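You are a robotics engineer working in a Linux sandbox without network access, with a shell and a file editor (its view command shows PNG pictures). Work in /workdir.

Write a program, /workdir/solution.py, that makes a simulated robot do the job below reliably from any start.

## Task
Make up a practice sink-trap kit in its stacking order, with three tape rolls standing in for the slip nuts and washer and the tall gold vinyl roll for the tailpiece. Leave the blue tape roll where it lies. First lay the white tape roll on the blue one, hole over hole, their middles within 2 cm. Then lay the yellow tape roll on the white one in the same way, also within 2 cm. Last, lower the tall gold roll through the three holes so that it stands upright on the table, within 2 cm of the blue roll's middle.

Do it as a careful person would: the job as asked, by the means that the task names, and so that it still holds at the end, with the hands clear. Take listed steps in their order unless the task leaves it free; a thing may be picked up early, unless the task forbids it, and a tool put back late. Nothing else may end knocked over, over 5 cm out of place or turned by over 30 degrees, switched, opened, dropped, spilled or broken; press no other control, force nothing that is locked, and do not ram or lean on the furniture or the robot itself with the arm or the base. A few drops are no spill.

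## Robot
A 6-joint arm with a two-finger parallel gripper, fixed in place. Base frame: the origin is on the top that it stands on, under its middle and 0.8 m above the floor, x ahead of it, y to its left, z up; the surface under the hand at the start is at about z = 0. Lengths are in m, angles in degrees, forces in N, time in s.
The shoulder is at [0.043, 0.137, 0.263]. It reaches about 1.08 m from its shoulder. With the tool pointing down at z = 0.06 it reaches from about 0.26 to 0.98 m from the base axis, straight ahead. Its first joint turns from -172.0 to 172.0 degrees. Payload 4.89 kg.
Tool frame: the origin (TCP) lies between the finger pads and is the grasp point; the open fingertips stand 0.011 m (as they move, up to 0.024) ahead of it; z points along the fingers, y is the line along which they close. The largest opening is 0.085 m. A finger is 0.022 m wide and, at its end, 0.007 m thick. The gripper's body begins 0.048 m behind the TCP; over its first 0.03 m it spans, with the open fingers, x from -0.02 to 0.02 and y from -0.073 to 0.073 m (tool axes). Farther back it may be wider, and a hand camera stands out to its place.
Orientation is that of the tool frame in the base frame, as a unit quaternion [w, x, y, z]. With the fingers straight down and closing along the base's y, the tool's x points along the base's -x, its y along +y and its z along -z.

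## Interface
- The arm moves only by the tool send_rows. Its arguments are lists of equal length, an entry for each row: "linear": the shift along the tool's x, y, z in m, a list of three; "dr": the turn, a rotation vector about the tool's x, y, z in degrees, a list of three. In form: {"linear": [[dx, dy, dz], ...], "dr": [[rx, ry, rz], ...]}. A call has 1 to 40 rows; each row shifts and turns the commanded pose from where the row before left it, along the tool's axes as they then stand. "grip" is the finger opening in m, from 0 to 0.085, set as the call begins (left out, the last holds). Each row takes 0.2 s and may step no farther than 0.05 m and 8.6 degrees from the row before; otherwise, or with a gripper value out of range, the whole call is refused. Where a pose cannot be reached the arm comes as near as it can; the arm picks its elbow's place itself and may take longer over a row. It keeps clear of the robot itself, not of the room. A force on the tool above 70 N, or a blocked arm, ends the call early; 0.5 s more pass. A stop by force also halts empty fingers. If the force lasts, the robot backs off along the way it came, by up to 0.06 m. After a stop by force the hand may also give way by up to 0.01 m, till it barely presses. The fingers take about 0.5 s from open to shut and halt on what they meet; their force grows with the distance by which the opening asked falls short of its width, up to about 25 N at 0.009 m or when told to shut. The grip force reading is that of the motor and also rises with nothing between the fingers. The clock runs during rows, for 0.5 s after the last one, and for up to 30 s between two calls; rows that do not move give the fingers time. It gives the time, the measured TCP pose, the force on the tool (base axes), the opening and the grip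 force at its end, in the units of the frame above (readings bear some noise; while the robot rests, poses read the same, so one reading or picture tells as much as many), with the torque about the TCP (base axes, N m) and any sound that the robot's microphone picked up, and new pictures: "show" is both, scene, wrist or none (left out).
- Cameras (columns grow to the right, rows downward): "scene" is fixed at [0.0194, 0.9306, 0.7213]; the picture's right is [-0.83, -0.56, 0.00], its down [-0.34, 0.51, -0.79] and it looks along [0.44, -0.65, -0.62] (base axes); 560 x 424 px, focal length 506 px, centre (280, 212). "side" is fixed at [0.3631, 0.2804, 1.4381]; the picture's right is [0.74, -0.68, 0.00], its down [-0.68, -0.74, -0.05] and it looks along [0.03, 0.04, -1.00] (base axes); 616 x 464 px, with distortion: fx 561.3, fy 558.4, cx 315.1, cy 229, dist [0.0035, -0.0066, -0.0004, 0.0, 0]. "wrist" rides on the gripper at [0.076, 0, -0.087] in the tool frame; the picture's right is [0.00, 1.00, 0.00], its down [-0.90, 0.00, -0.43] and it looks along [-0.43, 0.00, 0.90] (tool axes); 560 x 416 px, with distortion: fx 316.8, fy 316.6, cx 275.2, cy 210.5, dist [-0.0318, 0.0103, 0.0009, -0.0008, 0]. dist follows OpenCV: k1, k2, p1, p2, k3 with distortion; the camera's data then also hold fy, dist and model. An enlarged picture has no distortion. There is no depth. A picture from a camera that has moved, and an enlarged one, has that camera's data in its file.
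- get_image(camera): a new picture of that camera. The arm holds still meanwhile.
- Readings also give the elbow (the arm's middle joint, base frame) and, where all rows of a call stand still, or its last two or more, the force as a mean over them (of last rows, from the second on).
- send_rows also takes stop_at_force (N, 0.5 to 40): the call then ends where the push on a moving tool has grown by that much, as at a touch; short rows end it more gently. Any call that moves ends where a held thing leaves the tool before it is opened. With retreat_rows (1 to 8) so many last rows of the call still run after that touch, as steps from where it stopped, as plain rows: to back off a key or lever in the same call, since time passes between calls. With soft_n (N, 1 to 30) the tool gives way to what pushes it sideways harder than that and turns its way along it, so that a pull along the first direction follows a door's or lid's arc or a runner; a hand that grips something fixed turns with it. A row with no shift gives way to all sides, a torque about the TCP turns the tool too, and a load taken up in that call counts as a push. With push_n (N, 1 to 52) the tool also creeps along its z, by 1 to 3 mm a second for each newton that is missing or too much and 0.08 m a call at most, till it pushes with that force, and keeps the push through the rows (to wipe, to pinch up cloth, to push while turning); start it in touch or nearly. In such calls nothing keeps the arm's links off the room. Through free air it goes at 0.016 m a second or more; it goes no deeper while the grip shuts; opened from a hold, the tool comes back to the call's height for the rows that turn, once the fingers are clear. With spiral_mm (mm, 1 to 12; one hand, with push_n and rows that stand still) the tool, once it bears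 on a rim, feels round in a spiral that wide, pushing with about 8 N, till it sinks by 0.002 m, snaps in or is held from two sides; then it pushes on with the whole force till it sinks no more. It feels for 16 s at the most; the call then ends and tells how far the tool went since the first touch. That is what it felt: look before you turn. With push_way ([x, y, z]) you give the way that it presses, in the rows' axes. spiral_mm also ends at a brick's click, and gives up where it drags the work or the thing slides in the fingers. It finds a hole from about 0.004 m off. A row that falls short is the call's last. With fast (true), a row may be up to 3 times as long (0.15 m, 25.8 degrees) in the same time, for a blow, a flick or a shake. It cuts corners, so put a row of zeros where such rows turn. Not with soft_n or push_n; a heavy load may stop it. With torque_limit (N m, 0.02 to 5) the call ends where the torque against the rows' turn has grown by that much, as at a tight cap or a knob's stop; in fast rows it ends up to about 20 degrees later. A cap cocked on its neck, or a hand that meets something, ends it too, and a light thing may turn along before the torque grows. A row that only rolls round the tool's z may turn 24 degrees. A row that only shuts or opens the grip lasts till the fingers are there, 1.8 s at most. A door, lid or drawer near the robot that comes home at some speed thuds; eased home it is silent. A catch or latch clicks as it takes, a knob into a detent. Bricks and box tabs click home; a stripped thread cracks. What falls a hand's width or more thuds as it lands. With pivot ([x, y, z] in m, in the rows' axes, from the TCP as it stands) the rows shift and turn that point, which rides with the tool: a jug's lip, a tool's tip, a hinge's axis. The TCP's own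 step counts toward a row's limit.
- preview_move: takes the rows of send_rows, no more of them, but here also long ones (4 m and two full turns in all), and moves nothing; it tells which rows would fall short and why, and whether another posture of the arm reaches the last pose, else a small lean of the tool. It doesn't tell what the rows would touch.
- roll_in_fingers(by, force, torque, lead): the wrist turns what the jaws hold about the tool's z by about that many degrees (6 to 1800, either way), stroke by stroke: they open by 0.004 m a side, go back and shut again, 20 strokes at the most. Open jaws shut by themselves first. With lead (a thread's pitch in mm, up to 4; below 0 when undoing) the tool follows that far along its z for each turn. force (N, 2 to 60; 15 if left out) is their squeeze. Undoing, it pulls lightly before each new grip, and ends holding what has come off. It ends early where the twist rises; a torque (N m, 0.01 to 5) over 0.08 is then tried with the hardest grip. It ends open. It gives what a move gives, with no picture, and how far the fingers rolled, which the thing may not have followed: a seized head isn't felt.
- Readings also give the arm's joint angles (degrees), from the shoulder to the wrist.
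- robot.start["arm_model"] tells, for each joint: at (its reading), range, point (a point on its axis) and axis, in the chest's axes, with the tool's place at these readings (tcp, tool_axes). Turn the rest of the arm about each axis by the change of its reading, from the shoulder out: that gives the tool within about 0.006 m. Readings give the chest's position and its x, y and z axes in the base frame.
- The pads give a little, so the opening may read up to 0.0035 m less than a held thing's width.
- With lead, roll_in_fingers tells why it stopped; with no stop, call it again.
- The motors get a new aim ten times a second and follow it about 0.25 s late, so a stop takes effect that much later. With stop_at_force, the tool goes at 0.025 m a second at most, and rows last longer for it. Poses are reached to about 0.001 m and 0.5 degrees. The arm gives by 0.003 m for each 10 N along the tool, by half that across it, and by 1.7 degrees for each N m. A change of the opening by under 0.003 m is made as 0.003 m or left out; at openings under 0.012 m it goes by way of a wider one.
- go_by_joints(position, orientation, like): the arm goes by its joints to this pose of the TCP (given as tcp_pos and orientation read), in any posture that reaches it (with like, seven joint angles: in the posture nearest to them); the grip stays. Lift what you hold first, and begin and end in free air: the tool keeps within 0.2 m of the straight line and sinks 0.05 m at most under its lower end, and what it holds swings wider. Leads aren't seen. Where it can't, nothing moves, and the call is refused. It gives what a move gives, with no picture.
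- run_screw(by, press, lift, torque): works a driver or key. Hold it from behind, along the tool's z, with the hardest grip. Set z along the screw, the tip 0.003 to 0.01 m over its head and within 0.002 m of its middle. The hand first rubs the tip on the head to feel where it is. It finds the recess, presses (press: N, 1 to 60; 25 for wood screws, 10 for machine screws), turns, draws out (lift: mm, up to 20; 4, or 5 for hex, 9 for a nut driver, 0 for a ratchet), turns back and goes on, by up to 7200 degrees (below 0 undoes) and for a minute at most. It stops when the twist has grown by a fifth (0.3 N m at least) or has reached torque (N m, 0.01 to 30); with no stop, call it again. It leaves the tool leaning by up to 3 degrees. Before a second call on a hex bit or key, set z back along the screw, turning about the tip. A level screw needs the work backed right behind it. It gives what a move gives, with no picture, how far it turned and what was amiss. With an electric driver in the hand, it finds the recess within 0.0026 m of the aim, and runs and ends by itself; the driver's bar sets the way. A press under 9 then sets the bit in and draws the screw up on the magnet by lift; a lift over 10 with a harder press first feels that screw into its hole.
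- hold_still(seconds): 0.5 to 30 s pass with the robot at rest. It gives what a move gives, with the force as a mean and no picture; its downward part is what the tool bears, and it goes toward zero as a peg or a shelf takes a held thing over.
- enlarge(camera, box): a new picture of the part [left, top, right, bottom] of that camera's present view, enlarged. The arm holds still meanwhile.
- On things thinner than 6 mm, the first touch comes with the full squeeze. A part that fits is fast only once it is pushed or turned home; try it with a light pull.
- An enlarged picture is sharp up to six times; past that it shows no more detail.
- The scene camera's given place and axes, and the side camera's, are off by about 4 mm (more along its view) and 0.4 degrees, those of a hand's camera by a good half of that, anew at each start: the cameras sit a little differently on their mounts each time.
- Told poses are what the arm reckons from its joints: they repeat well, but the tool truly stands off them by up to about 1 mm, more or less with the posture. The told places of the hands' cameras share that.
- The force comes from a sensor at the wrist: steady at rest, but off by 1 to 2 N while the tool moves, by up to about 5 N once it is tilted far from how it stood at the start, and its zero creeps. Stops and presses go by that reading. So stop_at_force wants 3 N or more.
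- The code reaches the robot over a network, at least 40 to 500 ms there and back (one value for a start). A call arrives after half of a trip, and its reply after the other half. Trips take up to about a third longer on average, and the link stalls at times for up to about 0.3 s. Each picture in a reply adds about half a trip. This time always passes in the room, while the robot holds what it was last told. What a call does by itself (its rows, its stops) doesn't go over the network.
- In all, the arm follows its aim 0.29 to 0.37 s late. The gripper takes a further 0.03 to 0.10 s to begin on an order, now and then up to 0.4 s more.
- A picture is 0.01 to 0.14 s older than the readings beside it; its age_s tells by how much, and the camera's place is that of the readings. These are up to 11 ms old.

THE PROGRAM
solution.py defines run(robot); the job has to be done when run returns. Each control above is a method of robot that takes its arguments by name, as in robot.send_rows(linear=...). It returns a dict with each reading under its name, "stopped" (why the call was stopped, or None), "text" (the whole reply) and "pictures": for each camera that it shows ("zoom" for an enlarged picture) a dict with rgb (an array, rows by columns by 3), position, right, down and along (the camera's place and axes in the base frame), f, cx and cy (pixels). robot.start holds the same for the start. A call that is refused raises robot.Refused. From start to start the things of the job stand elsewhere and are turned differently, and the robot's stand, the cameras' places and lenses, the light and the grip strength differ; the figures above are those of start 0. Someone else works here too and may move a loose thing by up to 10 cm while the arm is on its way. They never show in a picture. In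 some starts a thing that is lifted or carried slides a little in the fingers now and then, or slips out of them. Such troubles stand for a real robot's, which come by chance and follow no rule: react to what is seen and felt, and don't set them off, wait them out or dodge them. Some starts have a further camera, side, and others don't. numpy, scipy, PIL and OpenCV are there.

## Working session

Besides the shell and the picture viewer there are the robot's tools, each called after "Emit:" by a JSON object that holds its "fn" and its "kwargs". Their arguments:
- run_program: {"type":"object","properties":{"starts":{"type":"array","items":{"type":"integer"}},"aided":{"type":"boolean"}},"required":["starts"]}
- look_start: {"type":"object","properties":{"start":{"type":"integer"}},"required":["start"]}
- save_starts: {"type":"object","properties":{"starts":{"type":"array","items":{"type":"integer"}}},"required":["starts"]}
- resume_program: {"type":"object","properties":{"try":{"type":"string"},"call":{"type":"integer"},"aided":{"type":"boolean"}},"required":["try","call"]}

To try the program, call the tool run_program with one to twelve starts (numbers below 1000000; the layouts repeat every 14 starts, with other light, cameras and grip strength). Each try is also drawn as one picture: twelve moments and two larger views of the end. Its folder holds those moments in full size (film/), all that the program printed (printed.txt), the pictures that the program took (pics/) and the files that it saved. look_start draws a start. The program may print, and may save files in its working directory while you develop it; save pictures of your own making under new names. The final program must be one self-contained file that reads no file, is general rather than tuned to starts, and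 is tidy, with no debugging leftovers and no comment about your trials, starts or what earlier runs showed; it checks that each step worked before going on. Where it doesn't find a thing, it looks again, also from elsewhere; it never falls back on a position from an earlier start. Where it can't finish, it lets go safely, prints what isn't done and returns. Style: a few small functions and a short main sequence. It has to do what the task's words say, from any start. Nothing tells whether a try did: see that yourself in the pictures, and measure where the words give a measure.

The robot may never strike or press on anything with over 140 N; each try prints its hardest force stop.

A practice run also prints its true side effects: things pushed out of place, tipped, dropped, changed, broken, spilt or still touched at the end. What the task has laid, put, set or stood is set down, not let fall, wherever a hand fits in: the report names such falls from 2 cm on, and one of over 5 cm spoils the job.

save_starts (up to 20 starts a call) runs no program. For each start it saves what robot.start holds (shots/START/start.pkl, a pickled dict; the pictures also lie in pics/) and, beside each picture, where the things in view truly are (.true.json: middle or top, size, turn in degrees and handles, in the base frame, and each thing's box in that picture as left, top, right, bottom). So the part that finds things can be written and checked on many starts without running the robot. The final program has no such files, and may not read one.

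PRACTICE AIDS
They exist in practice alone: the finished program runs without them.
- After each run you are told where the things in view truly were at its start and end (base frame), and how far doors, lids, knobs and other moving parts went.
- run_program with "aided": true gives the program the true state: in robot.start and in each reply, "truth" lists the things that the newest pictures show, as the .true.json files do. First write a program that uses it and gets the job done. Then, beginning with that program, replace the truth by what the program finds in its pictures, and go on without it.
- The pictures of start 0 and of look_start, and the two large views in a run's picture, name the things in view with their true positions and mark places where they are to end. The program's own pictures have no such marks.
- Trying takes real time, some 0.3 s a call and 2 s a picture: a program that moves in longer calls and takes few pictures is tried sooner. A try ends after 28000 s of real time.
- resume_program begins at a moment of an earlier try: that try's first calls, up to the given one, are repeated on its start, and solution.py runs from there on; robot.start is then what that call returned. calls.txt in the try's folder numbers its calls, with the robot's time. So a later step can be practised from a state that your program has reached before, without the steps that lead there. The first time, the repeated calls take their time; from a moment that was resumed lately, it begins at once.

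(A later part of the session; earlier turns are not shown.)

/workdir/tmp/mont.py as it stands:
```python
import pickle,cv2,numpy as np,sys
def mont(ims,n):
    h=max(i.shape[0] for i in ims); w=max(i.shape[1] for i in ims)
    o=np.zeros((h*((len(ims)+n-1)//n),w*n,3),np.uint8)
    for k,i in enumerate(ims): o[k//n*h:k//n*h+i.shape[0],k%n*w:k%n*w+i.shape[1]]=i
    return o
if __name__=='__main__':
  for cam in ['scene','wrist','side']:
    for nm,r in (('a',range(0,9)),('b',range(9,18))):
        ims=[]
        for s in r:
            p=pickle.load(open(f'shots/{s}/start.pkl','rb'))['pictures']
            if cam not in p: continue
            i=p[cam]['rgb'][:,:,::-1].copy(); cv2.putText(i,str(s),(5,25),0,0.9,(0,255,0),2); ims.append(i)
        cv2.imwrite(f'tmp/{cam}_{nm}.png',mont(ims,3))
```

View /workdir/tmp/side_a.png

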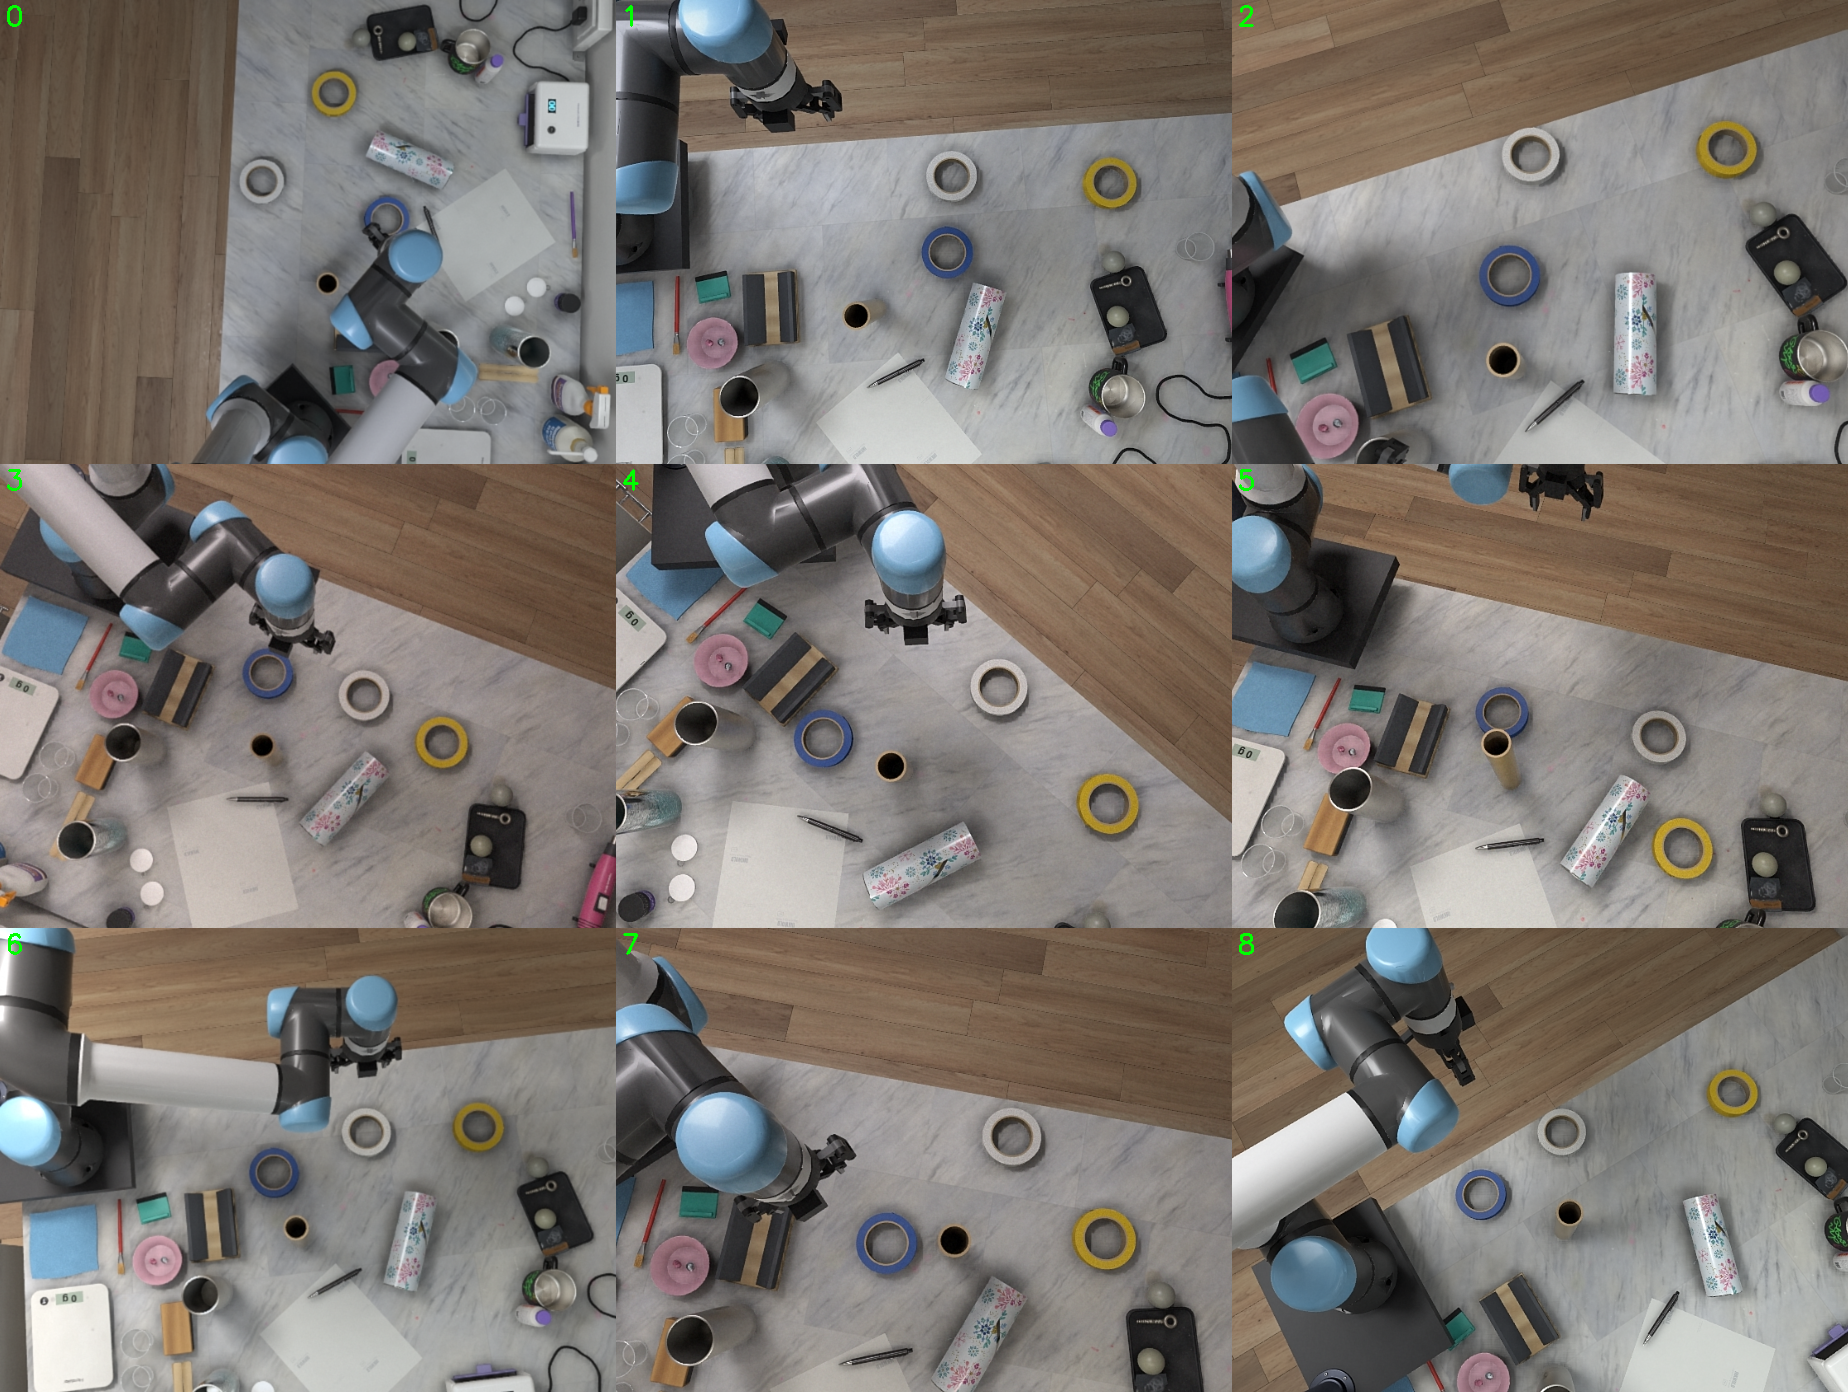

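```bash
cd /workdir; python3 -c "
import pickle,cv2,numpy as np,sys
sys.path.insert(0,'tmp')
from mont import mont
ims=[]
for s,(x,y) in [(3,(180,0)),(4,(300,0)),(6,(280,20)),(12,(170,0)),(13,(230,0)),(17,(260,0))]:
    i=pickle.load(open(f'shots/{s}/start.pkl','rb'))['pictures']['scene']['rgb'][y:y+180,x:x+160,::-1]
    i=(255*(i/255.)**0.55).astype(np.uint8)
    ims.append(cv2.resize(i,None,fx=3,fy=3,interpolation=cv2.INTER_CUBIC))
cv2.imwrite('tmp/hand.png',mont(ims,3))
"
```

```text
(no output)
```

View /workdir/tmp/hand.png

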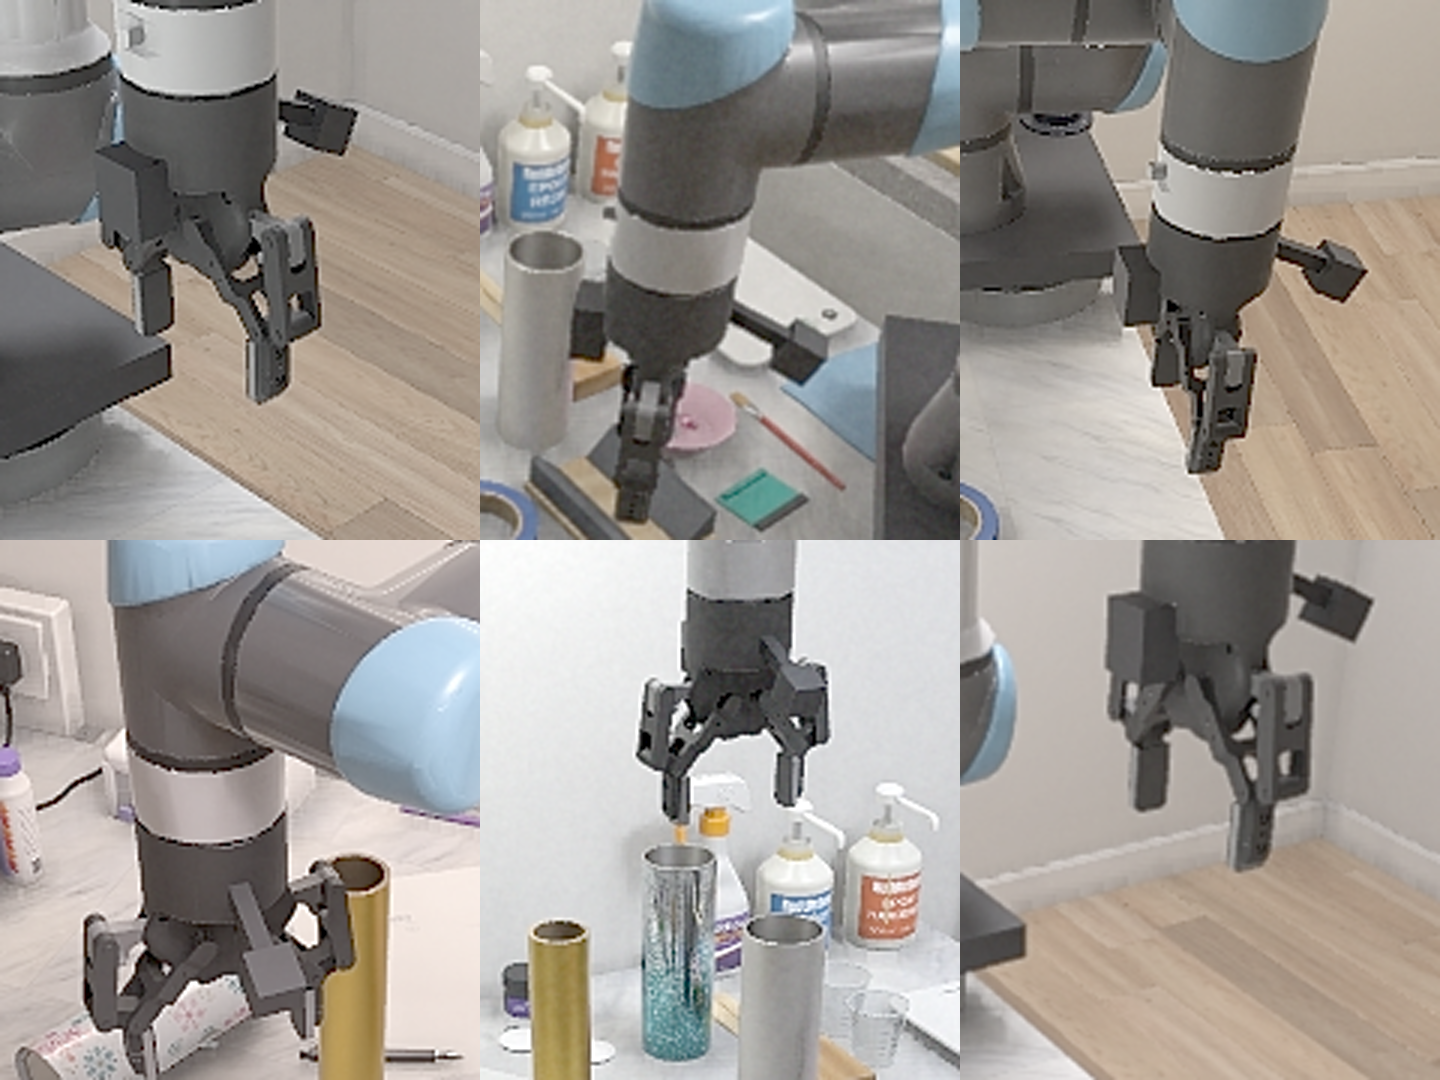

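```bash
cd /workdir; python3 -c "
import pickle,json,glob,numpy as np
names=set()
for s in range(20):
    st=pickle.load(open(f'shots/{s}/start.pkl','rb'))
    T={}
    for f in glob.glob(f'shots/{s}/pics/*.true.json'):
        for t in json.load(open(f))['things']:
            T[(t['name'],tuple(t.get('centre',t.get('top'))))]=t
            names.add((t['name'],tuple(t.get('size',[]))))
    m=st['arm_model']
    j1=np.array(m['point'][0])+st['chest position']
    print(s,st['chest position'],st['chest axes'][0],m['point'][0],[round(float(np.hypot(*(np.array(k[1])-j1)[:2])),3) for k in sorted(T) if k[0] in('masking tape','vinyl roll')],m['range'][0], st['pictures']['wrist']['position']-st['tcp_pos'])
for n in sorted(names):print(n)
"
```

```text
0 [0.0001, 0.0002, 0.2627] [1.0, 0.0, 0.0] [0.06, 0.0, 0.0] [0.616, 0.554, 0.84, 0.365] [-170.0, 170.0] [-0.0742  0.0004  0.0865]
1 [-0.0, -0.0002, 0.263] [1.0, -0.0002, 0.0] [0.06, 0.0, 0.0] [0.696, 1.044, 0.676, 0.544] [-170.0, 170.0] [-0.0751  0.0014  0.0863]
2 [0.0002, -0.0, 0.2629] [1.0, 0.0002, 0.0] [0.06, 0.0, 0.0] [0.614, 0.506, 0.976, 0.527] [-170.0, 170.0] [-0.0744 -0.0003  0.0862]
3 [0.0, -0.0, 0.2632] [1.0, -0.0002, 0.0] [0.06, 0.0, 0.0] [0.624, 0.41, 0.823, 0.544] [-170.0, 170.0] [-0.075   0.0007  0.0868]
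4 [0.0001, 0.0001, 0.2629] [1.0, 0.0002, 0.0] [0.06, 0.0, 0.0] [0.56, 0.443, 0.862, 0.556] [-170.0, 170.0] [-0.0754  0.0009  0.0864]
5 [0.0001, -0.0001, 0.263] [1.0, 0.0, 0.0] [0.06, 0.0, 0.0] [0.784, 0.457, 0.908, 0.549] [-170.0, 170.0] [-0.0761  0.0015  0.0865]
6 [0.0001, 0.0001, 0.2629] [1.0, -0.0002, 0.0] [0.06, 0.0, 0.0] [0.652, 0.911, 0.439, 0.528] [-170.0, 170.0] [-0.0768 -0.0009  0.0863]
7 [-0.0, 0.0001, 0.2631] [1.0, 0.0, 0.0] [0.06, 0.0, 0.0] [0.677, 0.501, 0.876, 0.604] [-170.0, 170.0] [-0.0774  0.0016  0.0865]
8 [-0.0, -0.0001, 0.263] [1.0, 0.0, 0.0] [0.06, 0.0, 0.0] [0.288, 0.522, 0.919, 0.425] [-170.0, 170.0] [-0.0756  0.0016  0.0861]
9 [-0.0001, -0.0001, 0.2629] [1.0, 0.0002, 0.0] [0.06, 0.0, 0.0] [0.42, 0.606, 0.882, 0.585] [-170.0, 170.0] [-0.0773  0.0003  0.0866]
10 [0.0001, -0.0002, 0.263] [1.0, 0.0002, 0.0] [0.06, 0.0, 0.0] [0.414, 0.652, 0.972, 0.563] [-170.0, 170.0] [-0.0756 -0.0011  0.0864]
11 [0.0, 0.0, 0.263] [1.0, -0.0002, 0.0] [0.06, 0.0, 0.0] [0.656, 0.887, 0.525, 0.457] [-170.0, 170.0] [-0.0756  0.0014  0.0864]
12 [-0.0, 0.0001, 0.2631] [1.0, 0.0002, 0.0] [0.06, 0.0, 0.0] [0.323, 0.557, 0.851, 0.478] [-170.0, 170.0] [-0.0746  0.0004  0.0864]
13 [-0.0001, -0.0001, 0.263] [1.0, -0.0002, 0.0] [0.06, 0.0, 0.0] [0.688, 0.427, 0.891, 0.59] [-170.0, 170.0] [-0.0757  0.001   0.0863]
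14 [-0.0, -0.0, 0.263] [1.0, 0.0, 0.0] [0.06, 0.0, 0.0] [0.616, 0.554, 0.84, 0.365] [-170.0, 170.0] [-0.0747 -0.0016  0.0863]
15 [-0.0001, 0.0001, 0.263] [1.0, -0.0002, 0.0] [0.06, 0.0, 0.0] [0.696, 1.043, 0.675, 0.544] [-170.0, 170.0] [-0.0744  0.0003  0.0864]
16 [0.0001, -0.0001, 0.263] [1.0, 0.0, 0.0] [0.06, 0.0, 0.0] [0.614, 0.506, 0.976, 0.527] [-170.0, 170.0] [-0.0767 -0.0017  0.0865]
17 [0.0002, 0.0, 0.263] [1.0, -0.0002, 0.0] [0.06, 0.0, 0.0] [0.624, 0.41, 0.823, 0.544] [-170.0, 170.0] [-0.0774  0.0002  0.0862]
18 [-0.0001, 0.0001, 0.2628] [1.0, 0.0, 0.0] [0.06, 0.0, 0.0] [0.56, 0.443, 0.862, 0.557] [-170.0, 170.0] [-0.0776  0.      0.0868]
19 [0.0, 0.0002, 0.263] [1.0, -0.0002, 0.0] [0.06, 0.0, 0.0] [0.784, 0.457, 0.908, 0.549] [-170.0, 170.0] [-0.076  -0.0008  0.0868]
('alcohol spray trigger', ())
('blank tumbler', (0.074, 0.074, 0.205))
('craft table', (1.64, 0.86))
('cured tumbler', (0.074, 0.074, 0.205))
('key ring blank', (0.05, 0.064, 0.005))
('long vinyl strip', ())
('masking tape', (0.112, 0.112, 0.025))
('mixing cup', (0.062, 0.062, 0.062))
('sanding block', (0.11, 0.062, 0.03))
('scrap dish', (0.108, 0.108, 0.03))
('snowflake tumbler', (0.074, 0.074, 0.205))
('stir stick', (0.15, 0.018, 0.002))
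('tumbler cradle', (0.11, 0.16, 0.042))
('vinyl overhang', ())
('vinyl roll', (0.045, 0.045, 0.305))
('vinyl sheet', ())
('vinyl squeegee', (0.07, 0.06, 0.011))
('vinyl wad', (0.017, 0.015, 0.013))
('vinyl wad', (0.017, 0.017, 0.012))
('weeding pen', (0.012, 0.016, 0.128))
('weeding pen button', ())
```

Emit:
{"fn": "look_start", "kwargs": {"start": 1}}

```text
time_s: 0.0
tcp_pos: [-0.0461, 0.4459, 0.388]
orientation: [0.001, 0.001, 1.0, 0.0]
force: [0.0, 0.0, 0.0]
torque: [0.0, 0.0, 0.0]
finger_gap: 0.0853
grip_force: 0.1
joint angles: [86.4, -6.7, 0.0, 104.8, 98.1, 90.0, 86.5]
elbow: [0.0501, -0.0489, 0.6849]
chest position: [-0.0, -0.0002, 0.263]
chest axes: [[1.0, -0.0002, 0.0], [0.0002, 1.0, 0.0], [0.0, 0.0, 1.0]]
pictures: runs/002_start1/pics/000_scene.png, runs/002_start1/pics/000_wrist.png, runs/002_start1/pics/000_side.png
```

```bash
cd /workdir; cat > solution.py <<'E'
import numpy as np, pickle, json
from scipy.spatial.transform import Rotation as Rot
DOWN=np.diag([-1.,1,-1])
def frame(yaw,lean): return Rot.from_euler('ZY',[yaw,-lean],degrees=True).as_matrix()@DOWN
class A:
    def __init__(s,robot): s.r=robot; s.now=robot.start
    def go(s,p,R,**kw):
        p0=np.array(s.now['tcp_pos']); q=s.now['orientation']; R0=Rot.from_quat(q,scalar_first=True)
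        rv=(R0.inv()*Rot.from_matrix(R)).as_rotvec(degrees=True)
        n=int(max(np.linalg.norm(p-p0)/0.04,np.linalg.norm(rv)/7,1))+1
        lin=[(R0*Rot.from_rotvec(rv*i/n,degrees=True)).inv().apply((p-p0)/n).tolist() for i in range(n)]+[[0,0,0]]*2
        dr=[(rv/n).tolist()]*n+[[0,0,0]]*2
        s.now=s.r.send_rows(linear=lin,dr=dr,**kw)
        print(np.round(p,4),s.now['tcp_pos'],s.now['stopped'],s.now['time_s'],s.now['joint angles'])
        return s.now
def run(robot):
    a=A(robot)
    T=robot.start['truth']
    print(type(T), T if not isinstance(T,list) else T[:2])
    things=T if isinstance(T,list) else sum([v['things'] if isinstance(v,dict) else v for v in T.values()],[])
    rolls=sorted({tuple(t['centre']) for t in things if t['name']=='masking tape'},key=lambda c:np.hypot(c[0]-.06,c[1]))
    tube=[t['centre'] for t in things if t['name']=='vinyl roll'][0]
    p=np.array(robot.start['tcp_pos']); p[2]=0.42
    a.go(p,frame(0,0))
    log=[]
    for c in rolls+[tube]:
        d=np.array(c[:2])-[.06,0]; r=np.linalg.norm(d); u=d/r; yaw=np.degrees(np.arctan2(u[1],u[0]))
        rr=np.clip(r-0.06,0.33,0.78) if c is not tube else r
        p=np.r_[[.06,0]+u*rr,0.42 if c is not tube else 0.36]
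        R=frame(yaw,0)
        o=a.go(p-R[:,1]*0.025,R,show='wrist'); log.append(o)
        o=a.go(p+R[:,1]*0.025,R,show='both' if c is tube else 'wrist'); log.append(o)
    print(o['text'])
    print({k:v for k,v in o.items() if k not in('pictures','truth','text')})
    pickle.dump(log,open('log.pkl','wb'))
E
```

```text
(no output)
```

Emit:
{"fn": "run_program", "kwargs": {"starts": [0,1], "aided": true}}

```text
start 0: the program ran to its end; ended at 19 s after 9 calls; force stops 0; side effects: none; picture: runs/003_start0/film.png
truly, at the start (base frame, m): masking tape middle [0.395, 0.517, 0.013], turned 106.0 degrees; masking tape middle [0.564, 0.231, 0.013], turned -135.0 degrees; masking tape middle [0.685, 0.561, 0.013], turned 128.0 degrees; vinyl roll middle [0.347, 0.226, 0.153], turned 33.0 degrees; craft table top [0.693, 0.297, 0.0], turned -135.0 degrees; blank tumbler middle [0.438, -0.049, 0.103], turned -135.0 degrees; weeding pen middle [0.632, 0.124, 0.007], turned -24.0 degrees; tumbler cradle middle [0.336, 0.06, 0.021], turned -135.0 degrees; weeding pen button middle [0.658, 0.186, 0.006], slid to -0.0 (shut 0.0, open 0.005); snowflake tumbler middle [0.708, 0.301, 0.037], turned -156.0 degrees; long vinyl strip middle [0.673, 0.316, 0.012], its own corners [[0.682, 0.266, 0.027], [0.661, 0.378, 0.002], [0.667, 0.379, 0.001], [0.683, 0.266, 0.021]], 100% lying open; vinyl overhang middle [0.667, 0.395, 0.036], its own corners [[0.664, 0.399, 0.0], [0.664, 0.399, 0.0], [0.668, 0.391, 0.0], [0.668, 0.391, 0.0]], 39% lying open
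truly, at the end (base frame, m): masking tape middle [0.395, 0.517, 0.013], turned 106.0 degrees; masking tape middle [0.564, 0.231, 0.013], turned -135.0 degrees; masking tape middle [0.685, 0.561, 0.013], turned 128.0 degrees; vinyl roll middle [0.347, 0.226, 0.153], turned 33.0 degrees; craft table top [0.693, 0.297, 0.0], turned -135.0 degrees; tumbler cradle middle [0.336, 0.06, 0.021], turned -135.0 degrees; blank tumbler middle [0.438, -0.049, 0.103], turned -135.0 degrees; vinyl squeegee middle [0.205, 0.007, 0.006], turned -127.0 degrees
truly, parts that move: weeding pen button slides from 0 (shut) to 5 (open) mm: -0 at the start, -0 to -0 on the way, -0 at the end
<class 'list'> [{'name': 'masking tape', 'centre': [0.395, 0.517, 0.013], 'size': [0.112, 0.112, 0.025], 'yaw': 106.0, 'tilt': 0, 'foot_top_z': [0.0, 0.025]}, {'name': 'masking tape', 'centre': [0.564, 0.231, 0.013], 'size': [0.112, 0.112, 0.025], 'yaw': -135.0, 'tilt': 0, 'foot_top_z': [0.0, 0.025]}]
[0.4744 0.1863 0.42  ] [0.4745, 0.1863, 0.4204] None 1.6 [7.0, -7.7, 0.0, 101.0, 93.2, 90.0, 7.0]
[0.5199 0.1833 0.42  ] [0.5197, 0.1833, 0.4197] None 3.5 [6.0, -1.9, 0.0, 95.6, 93.5, 90.0, -18.6]
[0.499  0.2287 0.42  ] [0.4992, 0.2282, 0.4197] None 5.2 [11.7, -2.1, 0.0, 96.0, 94.1, 89.8, -12.9]
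[0.3834 0.4531 0.42  ] [0.383, 0.4534, 0.4193] None 7.9 [40.6, 6.7, 0.0, 86.8, 93.4, 90.1, -16.6]
[0.3414 0.4802 0.42  ] [0.3416, 0.4805, 0.4202] None 9.5 [45.7, 6.7, 0.0, 86.6, 93.3, 90.1, -11.4]
[0.657  0.5023 0.42  ] [0.6563, 0.5003, 0.4201] None 12.4 [30.0, 41.8, 0.0, 36.1, 77.9, 89.8, -11.6]
[0.6236 0.5395 0.42  ] [0.6239, 0.5396, 0.4199] None 14.0 [33.9, 42.3, 0.0, 35.2, 77.6, 90.3, -8.2]
[0.3625 0.2064 0.36  ] [0.3619, 0.2068, 0.3592] None 17.5 [12.8, -20.3, 0.0, 119.1, 98.9, 89.9, -25.3]
[0.3315 0.2456 0.36  ] [0.3313, 0.2457, 0.3602] None 19.1 [20.6, -20.3, 0.0, 119.0, 98.7, 89.9, -17.5]
time_s: 19.1
tcp_pos: [0.3313, 0.2457, 0.3602]
orientation: [0.001, -0.326, 0.945, 0.001]
force: [0.1, -0.3, 0.1]
mean force: [-0.14, 0.18, 0.08]
torque: [0.06, 0.01, 0.0]
finger_gap: 0.0853
grip_force: 0.0
joint angles: [20.6, -20.3, 0.0, 119.0, 98.7, 89.9, -17.5]
elbow: [-0.0802, -0.0448, 0.6617]
joints allow a turn about the tool's z of: [190.0, -150.0]
chest position: [0.0001, 0.0002, 0.2627]
chest axes: [[1.0, 0.0, 0.0], [0.0, 1.0, 0.0], [0.0, 0.0, 1.0]]
{'stopped': None, 'time_s': 19.1, 'tcp_pos': [0.3313, 0.2457, 0.3602], 'orientation': [0.001, -0.326, 0.945, 0.001], 'force': [0.1, -0.3, 0.1], 'mean force': [-0.14, 0.18, 0.08], 'torque': [0.06, 0.01, 0.0], 'finger_gap': 0.0853, 'grip_force': 0.0, 'joint angles': [20.6, -20.3, 0.0, 119.0, 98.7, 89.9, -17.5], 'elbow': [-0.0802, -0.0448, 0.6617], "joints allow a turn about the tool's z of": [190.0, -150.0], 'chest position': [0.0001, 0.0002, 0.2627], 'chest axes': [[1.0, 0.0, 0.0], [0.0, 1.0, 0.0], [0.0, 0.0, 1.0]]}

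start 1: the program ran to its end; ended at 19 s after 9 calls; force stops 0; side effects: none; picture: runs/003_start1/film.png
truly, at the start (base frame, m): masking tape middle [-0.016, 0.692, 0.013], turned -158.0 degrees; masking tape middle [0.154, 0.669, 0.013], turned -90.0 degrees; masking tape middle [0.026, 1.043, 0.013], turned 121.0 degrees; vinyl roll middle [0.265, 0.504, 0.153], turned -112.0 degrees
truly, at the end (base frame, m): masking tape middle [-0.016, 0.692, 0.013], turned -158.0 degrees; masking tape middle [0.154, 0.669, 0.013], turned -90.0 degrees; masking tape middle [0.026, 1.043, 0.013], turned 121.0 degrees; vinyl roll middle [0.265, 0.504, 0.153], turned -112.0 degrees; craft table top [0.33, 0.7, 0.0], turned -90.0 degrees; weeding pen middle [0.41, 0.535, 0.007], turned 21.0 degrees; snowflake tumbler middle [0.338, 0.713, 0.037], turned -112.0 degrees; vinyl overhang middle [0.242, 0.751, 0.036], its own corners [[0.238, 0.752, 0.0], [0.238, 0.752, 0.0], [0.247, 0.749, 0.0], [0.247, 0.749, 0.0]], 39% lying open; blank tumbler middle [0.395, 0.275, 0.103], turned -90.0 degrees; tumbler cradle middle [0.245, 0.28, 0.021], turned -90.0 degrees
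truly, parts that move: weeding pen button slides from 0 (shut) to 5 (open) mm: -0 at the start, -0 to -0 on the way, -0 at the end
<class 'list'> [{'name': 'masking tape', 'centre': [-0.016, 0.692, 0.013], 'size': [0.112, 0.112, 0.025], 'yaw': -158.0, 'tilt': 0, 'foot_top_z': [0.0, 0.025]}, {'name': 'masking tape', 'centre': [0.154, 0.669, 0.013], 'size': [0.112, 0.112, 0.025], 'yaw': -90.0, 'tilt': 0, 'foot_top_z': [0.0, 0.025]}]
[-0.0461  0.4459  0.42  ] [-0.0464, 0.4457, 0.4197] None 1.5 [86.5, -7.2, 0.0, 100.6, 93.4, 90.0, 86.5]
[0.1704 0.6061 0.42  ] [0.1702, 0.6071, 0.4198] None 5.1 [67.2, 15.2, 0.0, 76.5, 91.5, 90.0, -14.9]
[0.1209 0.6131 0.42  ] [0.1205, 0.6128, 0.4198] None 6.7 [71.8, 14.7, 0.0, 77.2, 92.2, 89.9, -10.2]
[0.0154 0.6351 0.42  ] [0.0154, 0.6349, 0.4205] None 8.6 [81.9, 17.8, 0.0, 73.0, 90.9, 90.1, -14.1]
[-0.0343  0.6296  0.42  ] [-0.0341, 0.6294, 0.4203] None 10.2 [86.4, 17.8, 0.0, 73.0, 90.9, 90.1, -10.1]
[0.0596 0.7804 0.42  ] [0.0596, 0.7808, 0.4183] None 12.5 [80.1, 42.6, 0.0, 35.0, 77.3, 89.8, -12.0]
[0.0096 0.7788 0.42  ] [0.0096, 0.7793, 0.4207] None 14.1 [83.8, 42.6, 0.0, 34.6, 77.1, 90.0, -7.8]
[0.2882 0.4946 0.36  ] [0.2886, 0.4943, 0.3604] None 17.6 [50.9, 6.0, 0.0, 96.2, 102.2, 89.8, -16.9]
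[0.2418 0.5134 0.36  ] [0.2412, 0.5131, 0.3594] None 19.2 [56.4, 6.0, 0.0, 96.5, 102.7, 90.3, -11.4]
time_s: 19.2
tcp_pos: [0.2412, 0.5131, 0.3594]
orientation: [0.002, -0.558, 0.83, -0.002]
force: [0.6, -0.4, 0.4]
mean force: [0.08, -0.21, 0.42]
torque: [0.09, 0.07, 0.0]
finger_gap: 0.0853
grip_force: 0.0
joint angles: [56.4, 6.0, 0.0, 96.5, 102.7, 90.3, -11.4]
elbow: [0.079, 0.0409, 0.686]
joints allow a turn about the tool's z of: [180.0, -160.0]
chest position: [-0.0, -0.0002, 0.263]
chest axes: [[1.0, 0.0, 0.0], [0.0, 1.0, 0.0], [0.0, 0.0, 1.0]]
{'stopped': None, 'time_s': 19.2, 'tcp_pos': [0.2412, 0.5131, 0.3594], 'orientation': [0.002, -0.558, 0.83, -0.002], 'force': [0.6, -0.4, 0.4], 'mean force': [0.08, -0.21, 0.42], 'torque': [0.09, 0.07, 0.0], 'finger_gap': 0.0853, 'grip_force': 0.0, 'joint angles': [56.4, 6.0, 0.0, 96.5, 102.7, 90.3, -11.4], 'elbow': [0.079, 0.0409, 0.686], "joints allow a turn about the tool's z of": [180.0, -160.0], 'chest position': [-0.0, -0.0002, 0.263], 'chest axes': [[1.0, 0.0, 0.0], [0.0, 1.0, 0.0], [0.0, 0.0, 1.0]]}
```

```bash
cd /workdir; ls runs/003_start0 runs/003_start0/*/; cat runs/003_start0/calls.txt; python3 -c "
import cv2,glob,sys
sys.path.insert(0,'tmp')
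from mont import mont
ims=[cv2.imread(f) for s in (0,1) for f in sorted(glob.glob(f'runs/003_start{s}/pics/*wrist.png'))[-7::2]]
cv2.imwrite('tmp/a.png',mont(ims,3))"
```

```text
runs/003_start0:
calls.txt
film
film.png
log.pkl
pics
printed.txt
solution.py

runs/003_start0/film/:
00_0s.png
01_0s.png
02_5s.png
03_5s.png
04_12s.png
05_12s.png
06_17s.png
07_17s.png
08_19s.png
09_19s.png
10_19s.png
11_19s.png

runs/003_start0/pics/:
000_scene.json
000_scene.png
000_side.json
000_side.png
000_wrist.json
000_wrist.png
002_wrist.json
002_wrist.png
003_wrist.json
003_wrist.png
005_wrist.json
005_wrist.png
006_wrist.json
006_wrist.png
007_wrist.json
007_wrist.png
009_wrist.json
009_wrist.png
010_wrist.json
010_wrist.png
012_scene.json
012_scene.png
012_wrist.json
012_wrist.png
1 1.6 s send_rows
2 3.5 s send_rows
3 5.2 s send_rows
4 7.9 s send_rows
5 9.5 s send_rows
6 12.4 s send_rows
7 14.0 s send_rows
8 17.5 s send_rows
9 19.1 s send_rows
```

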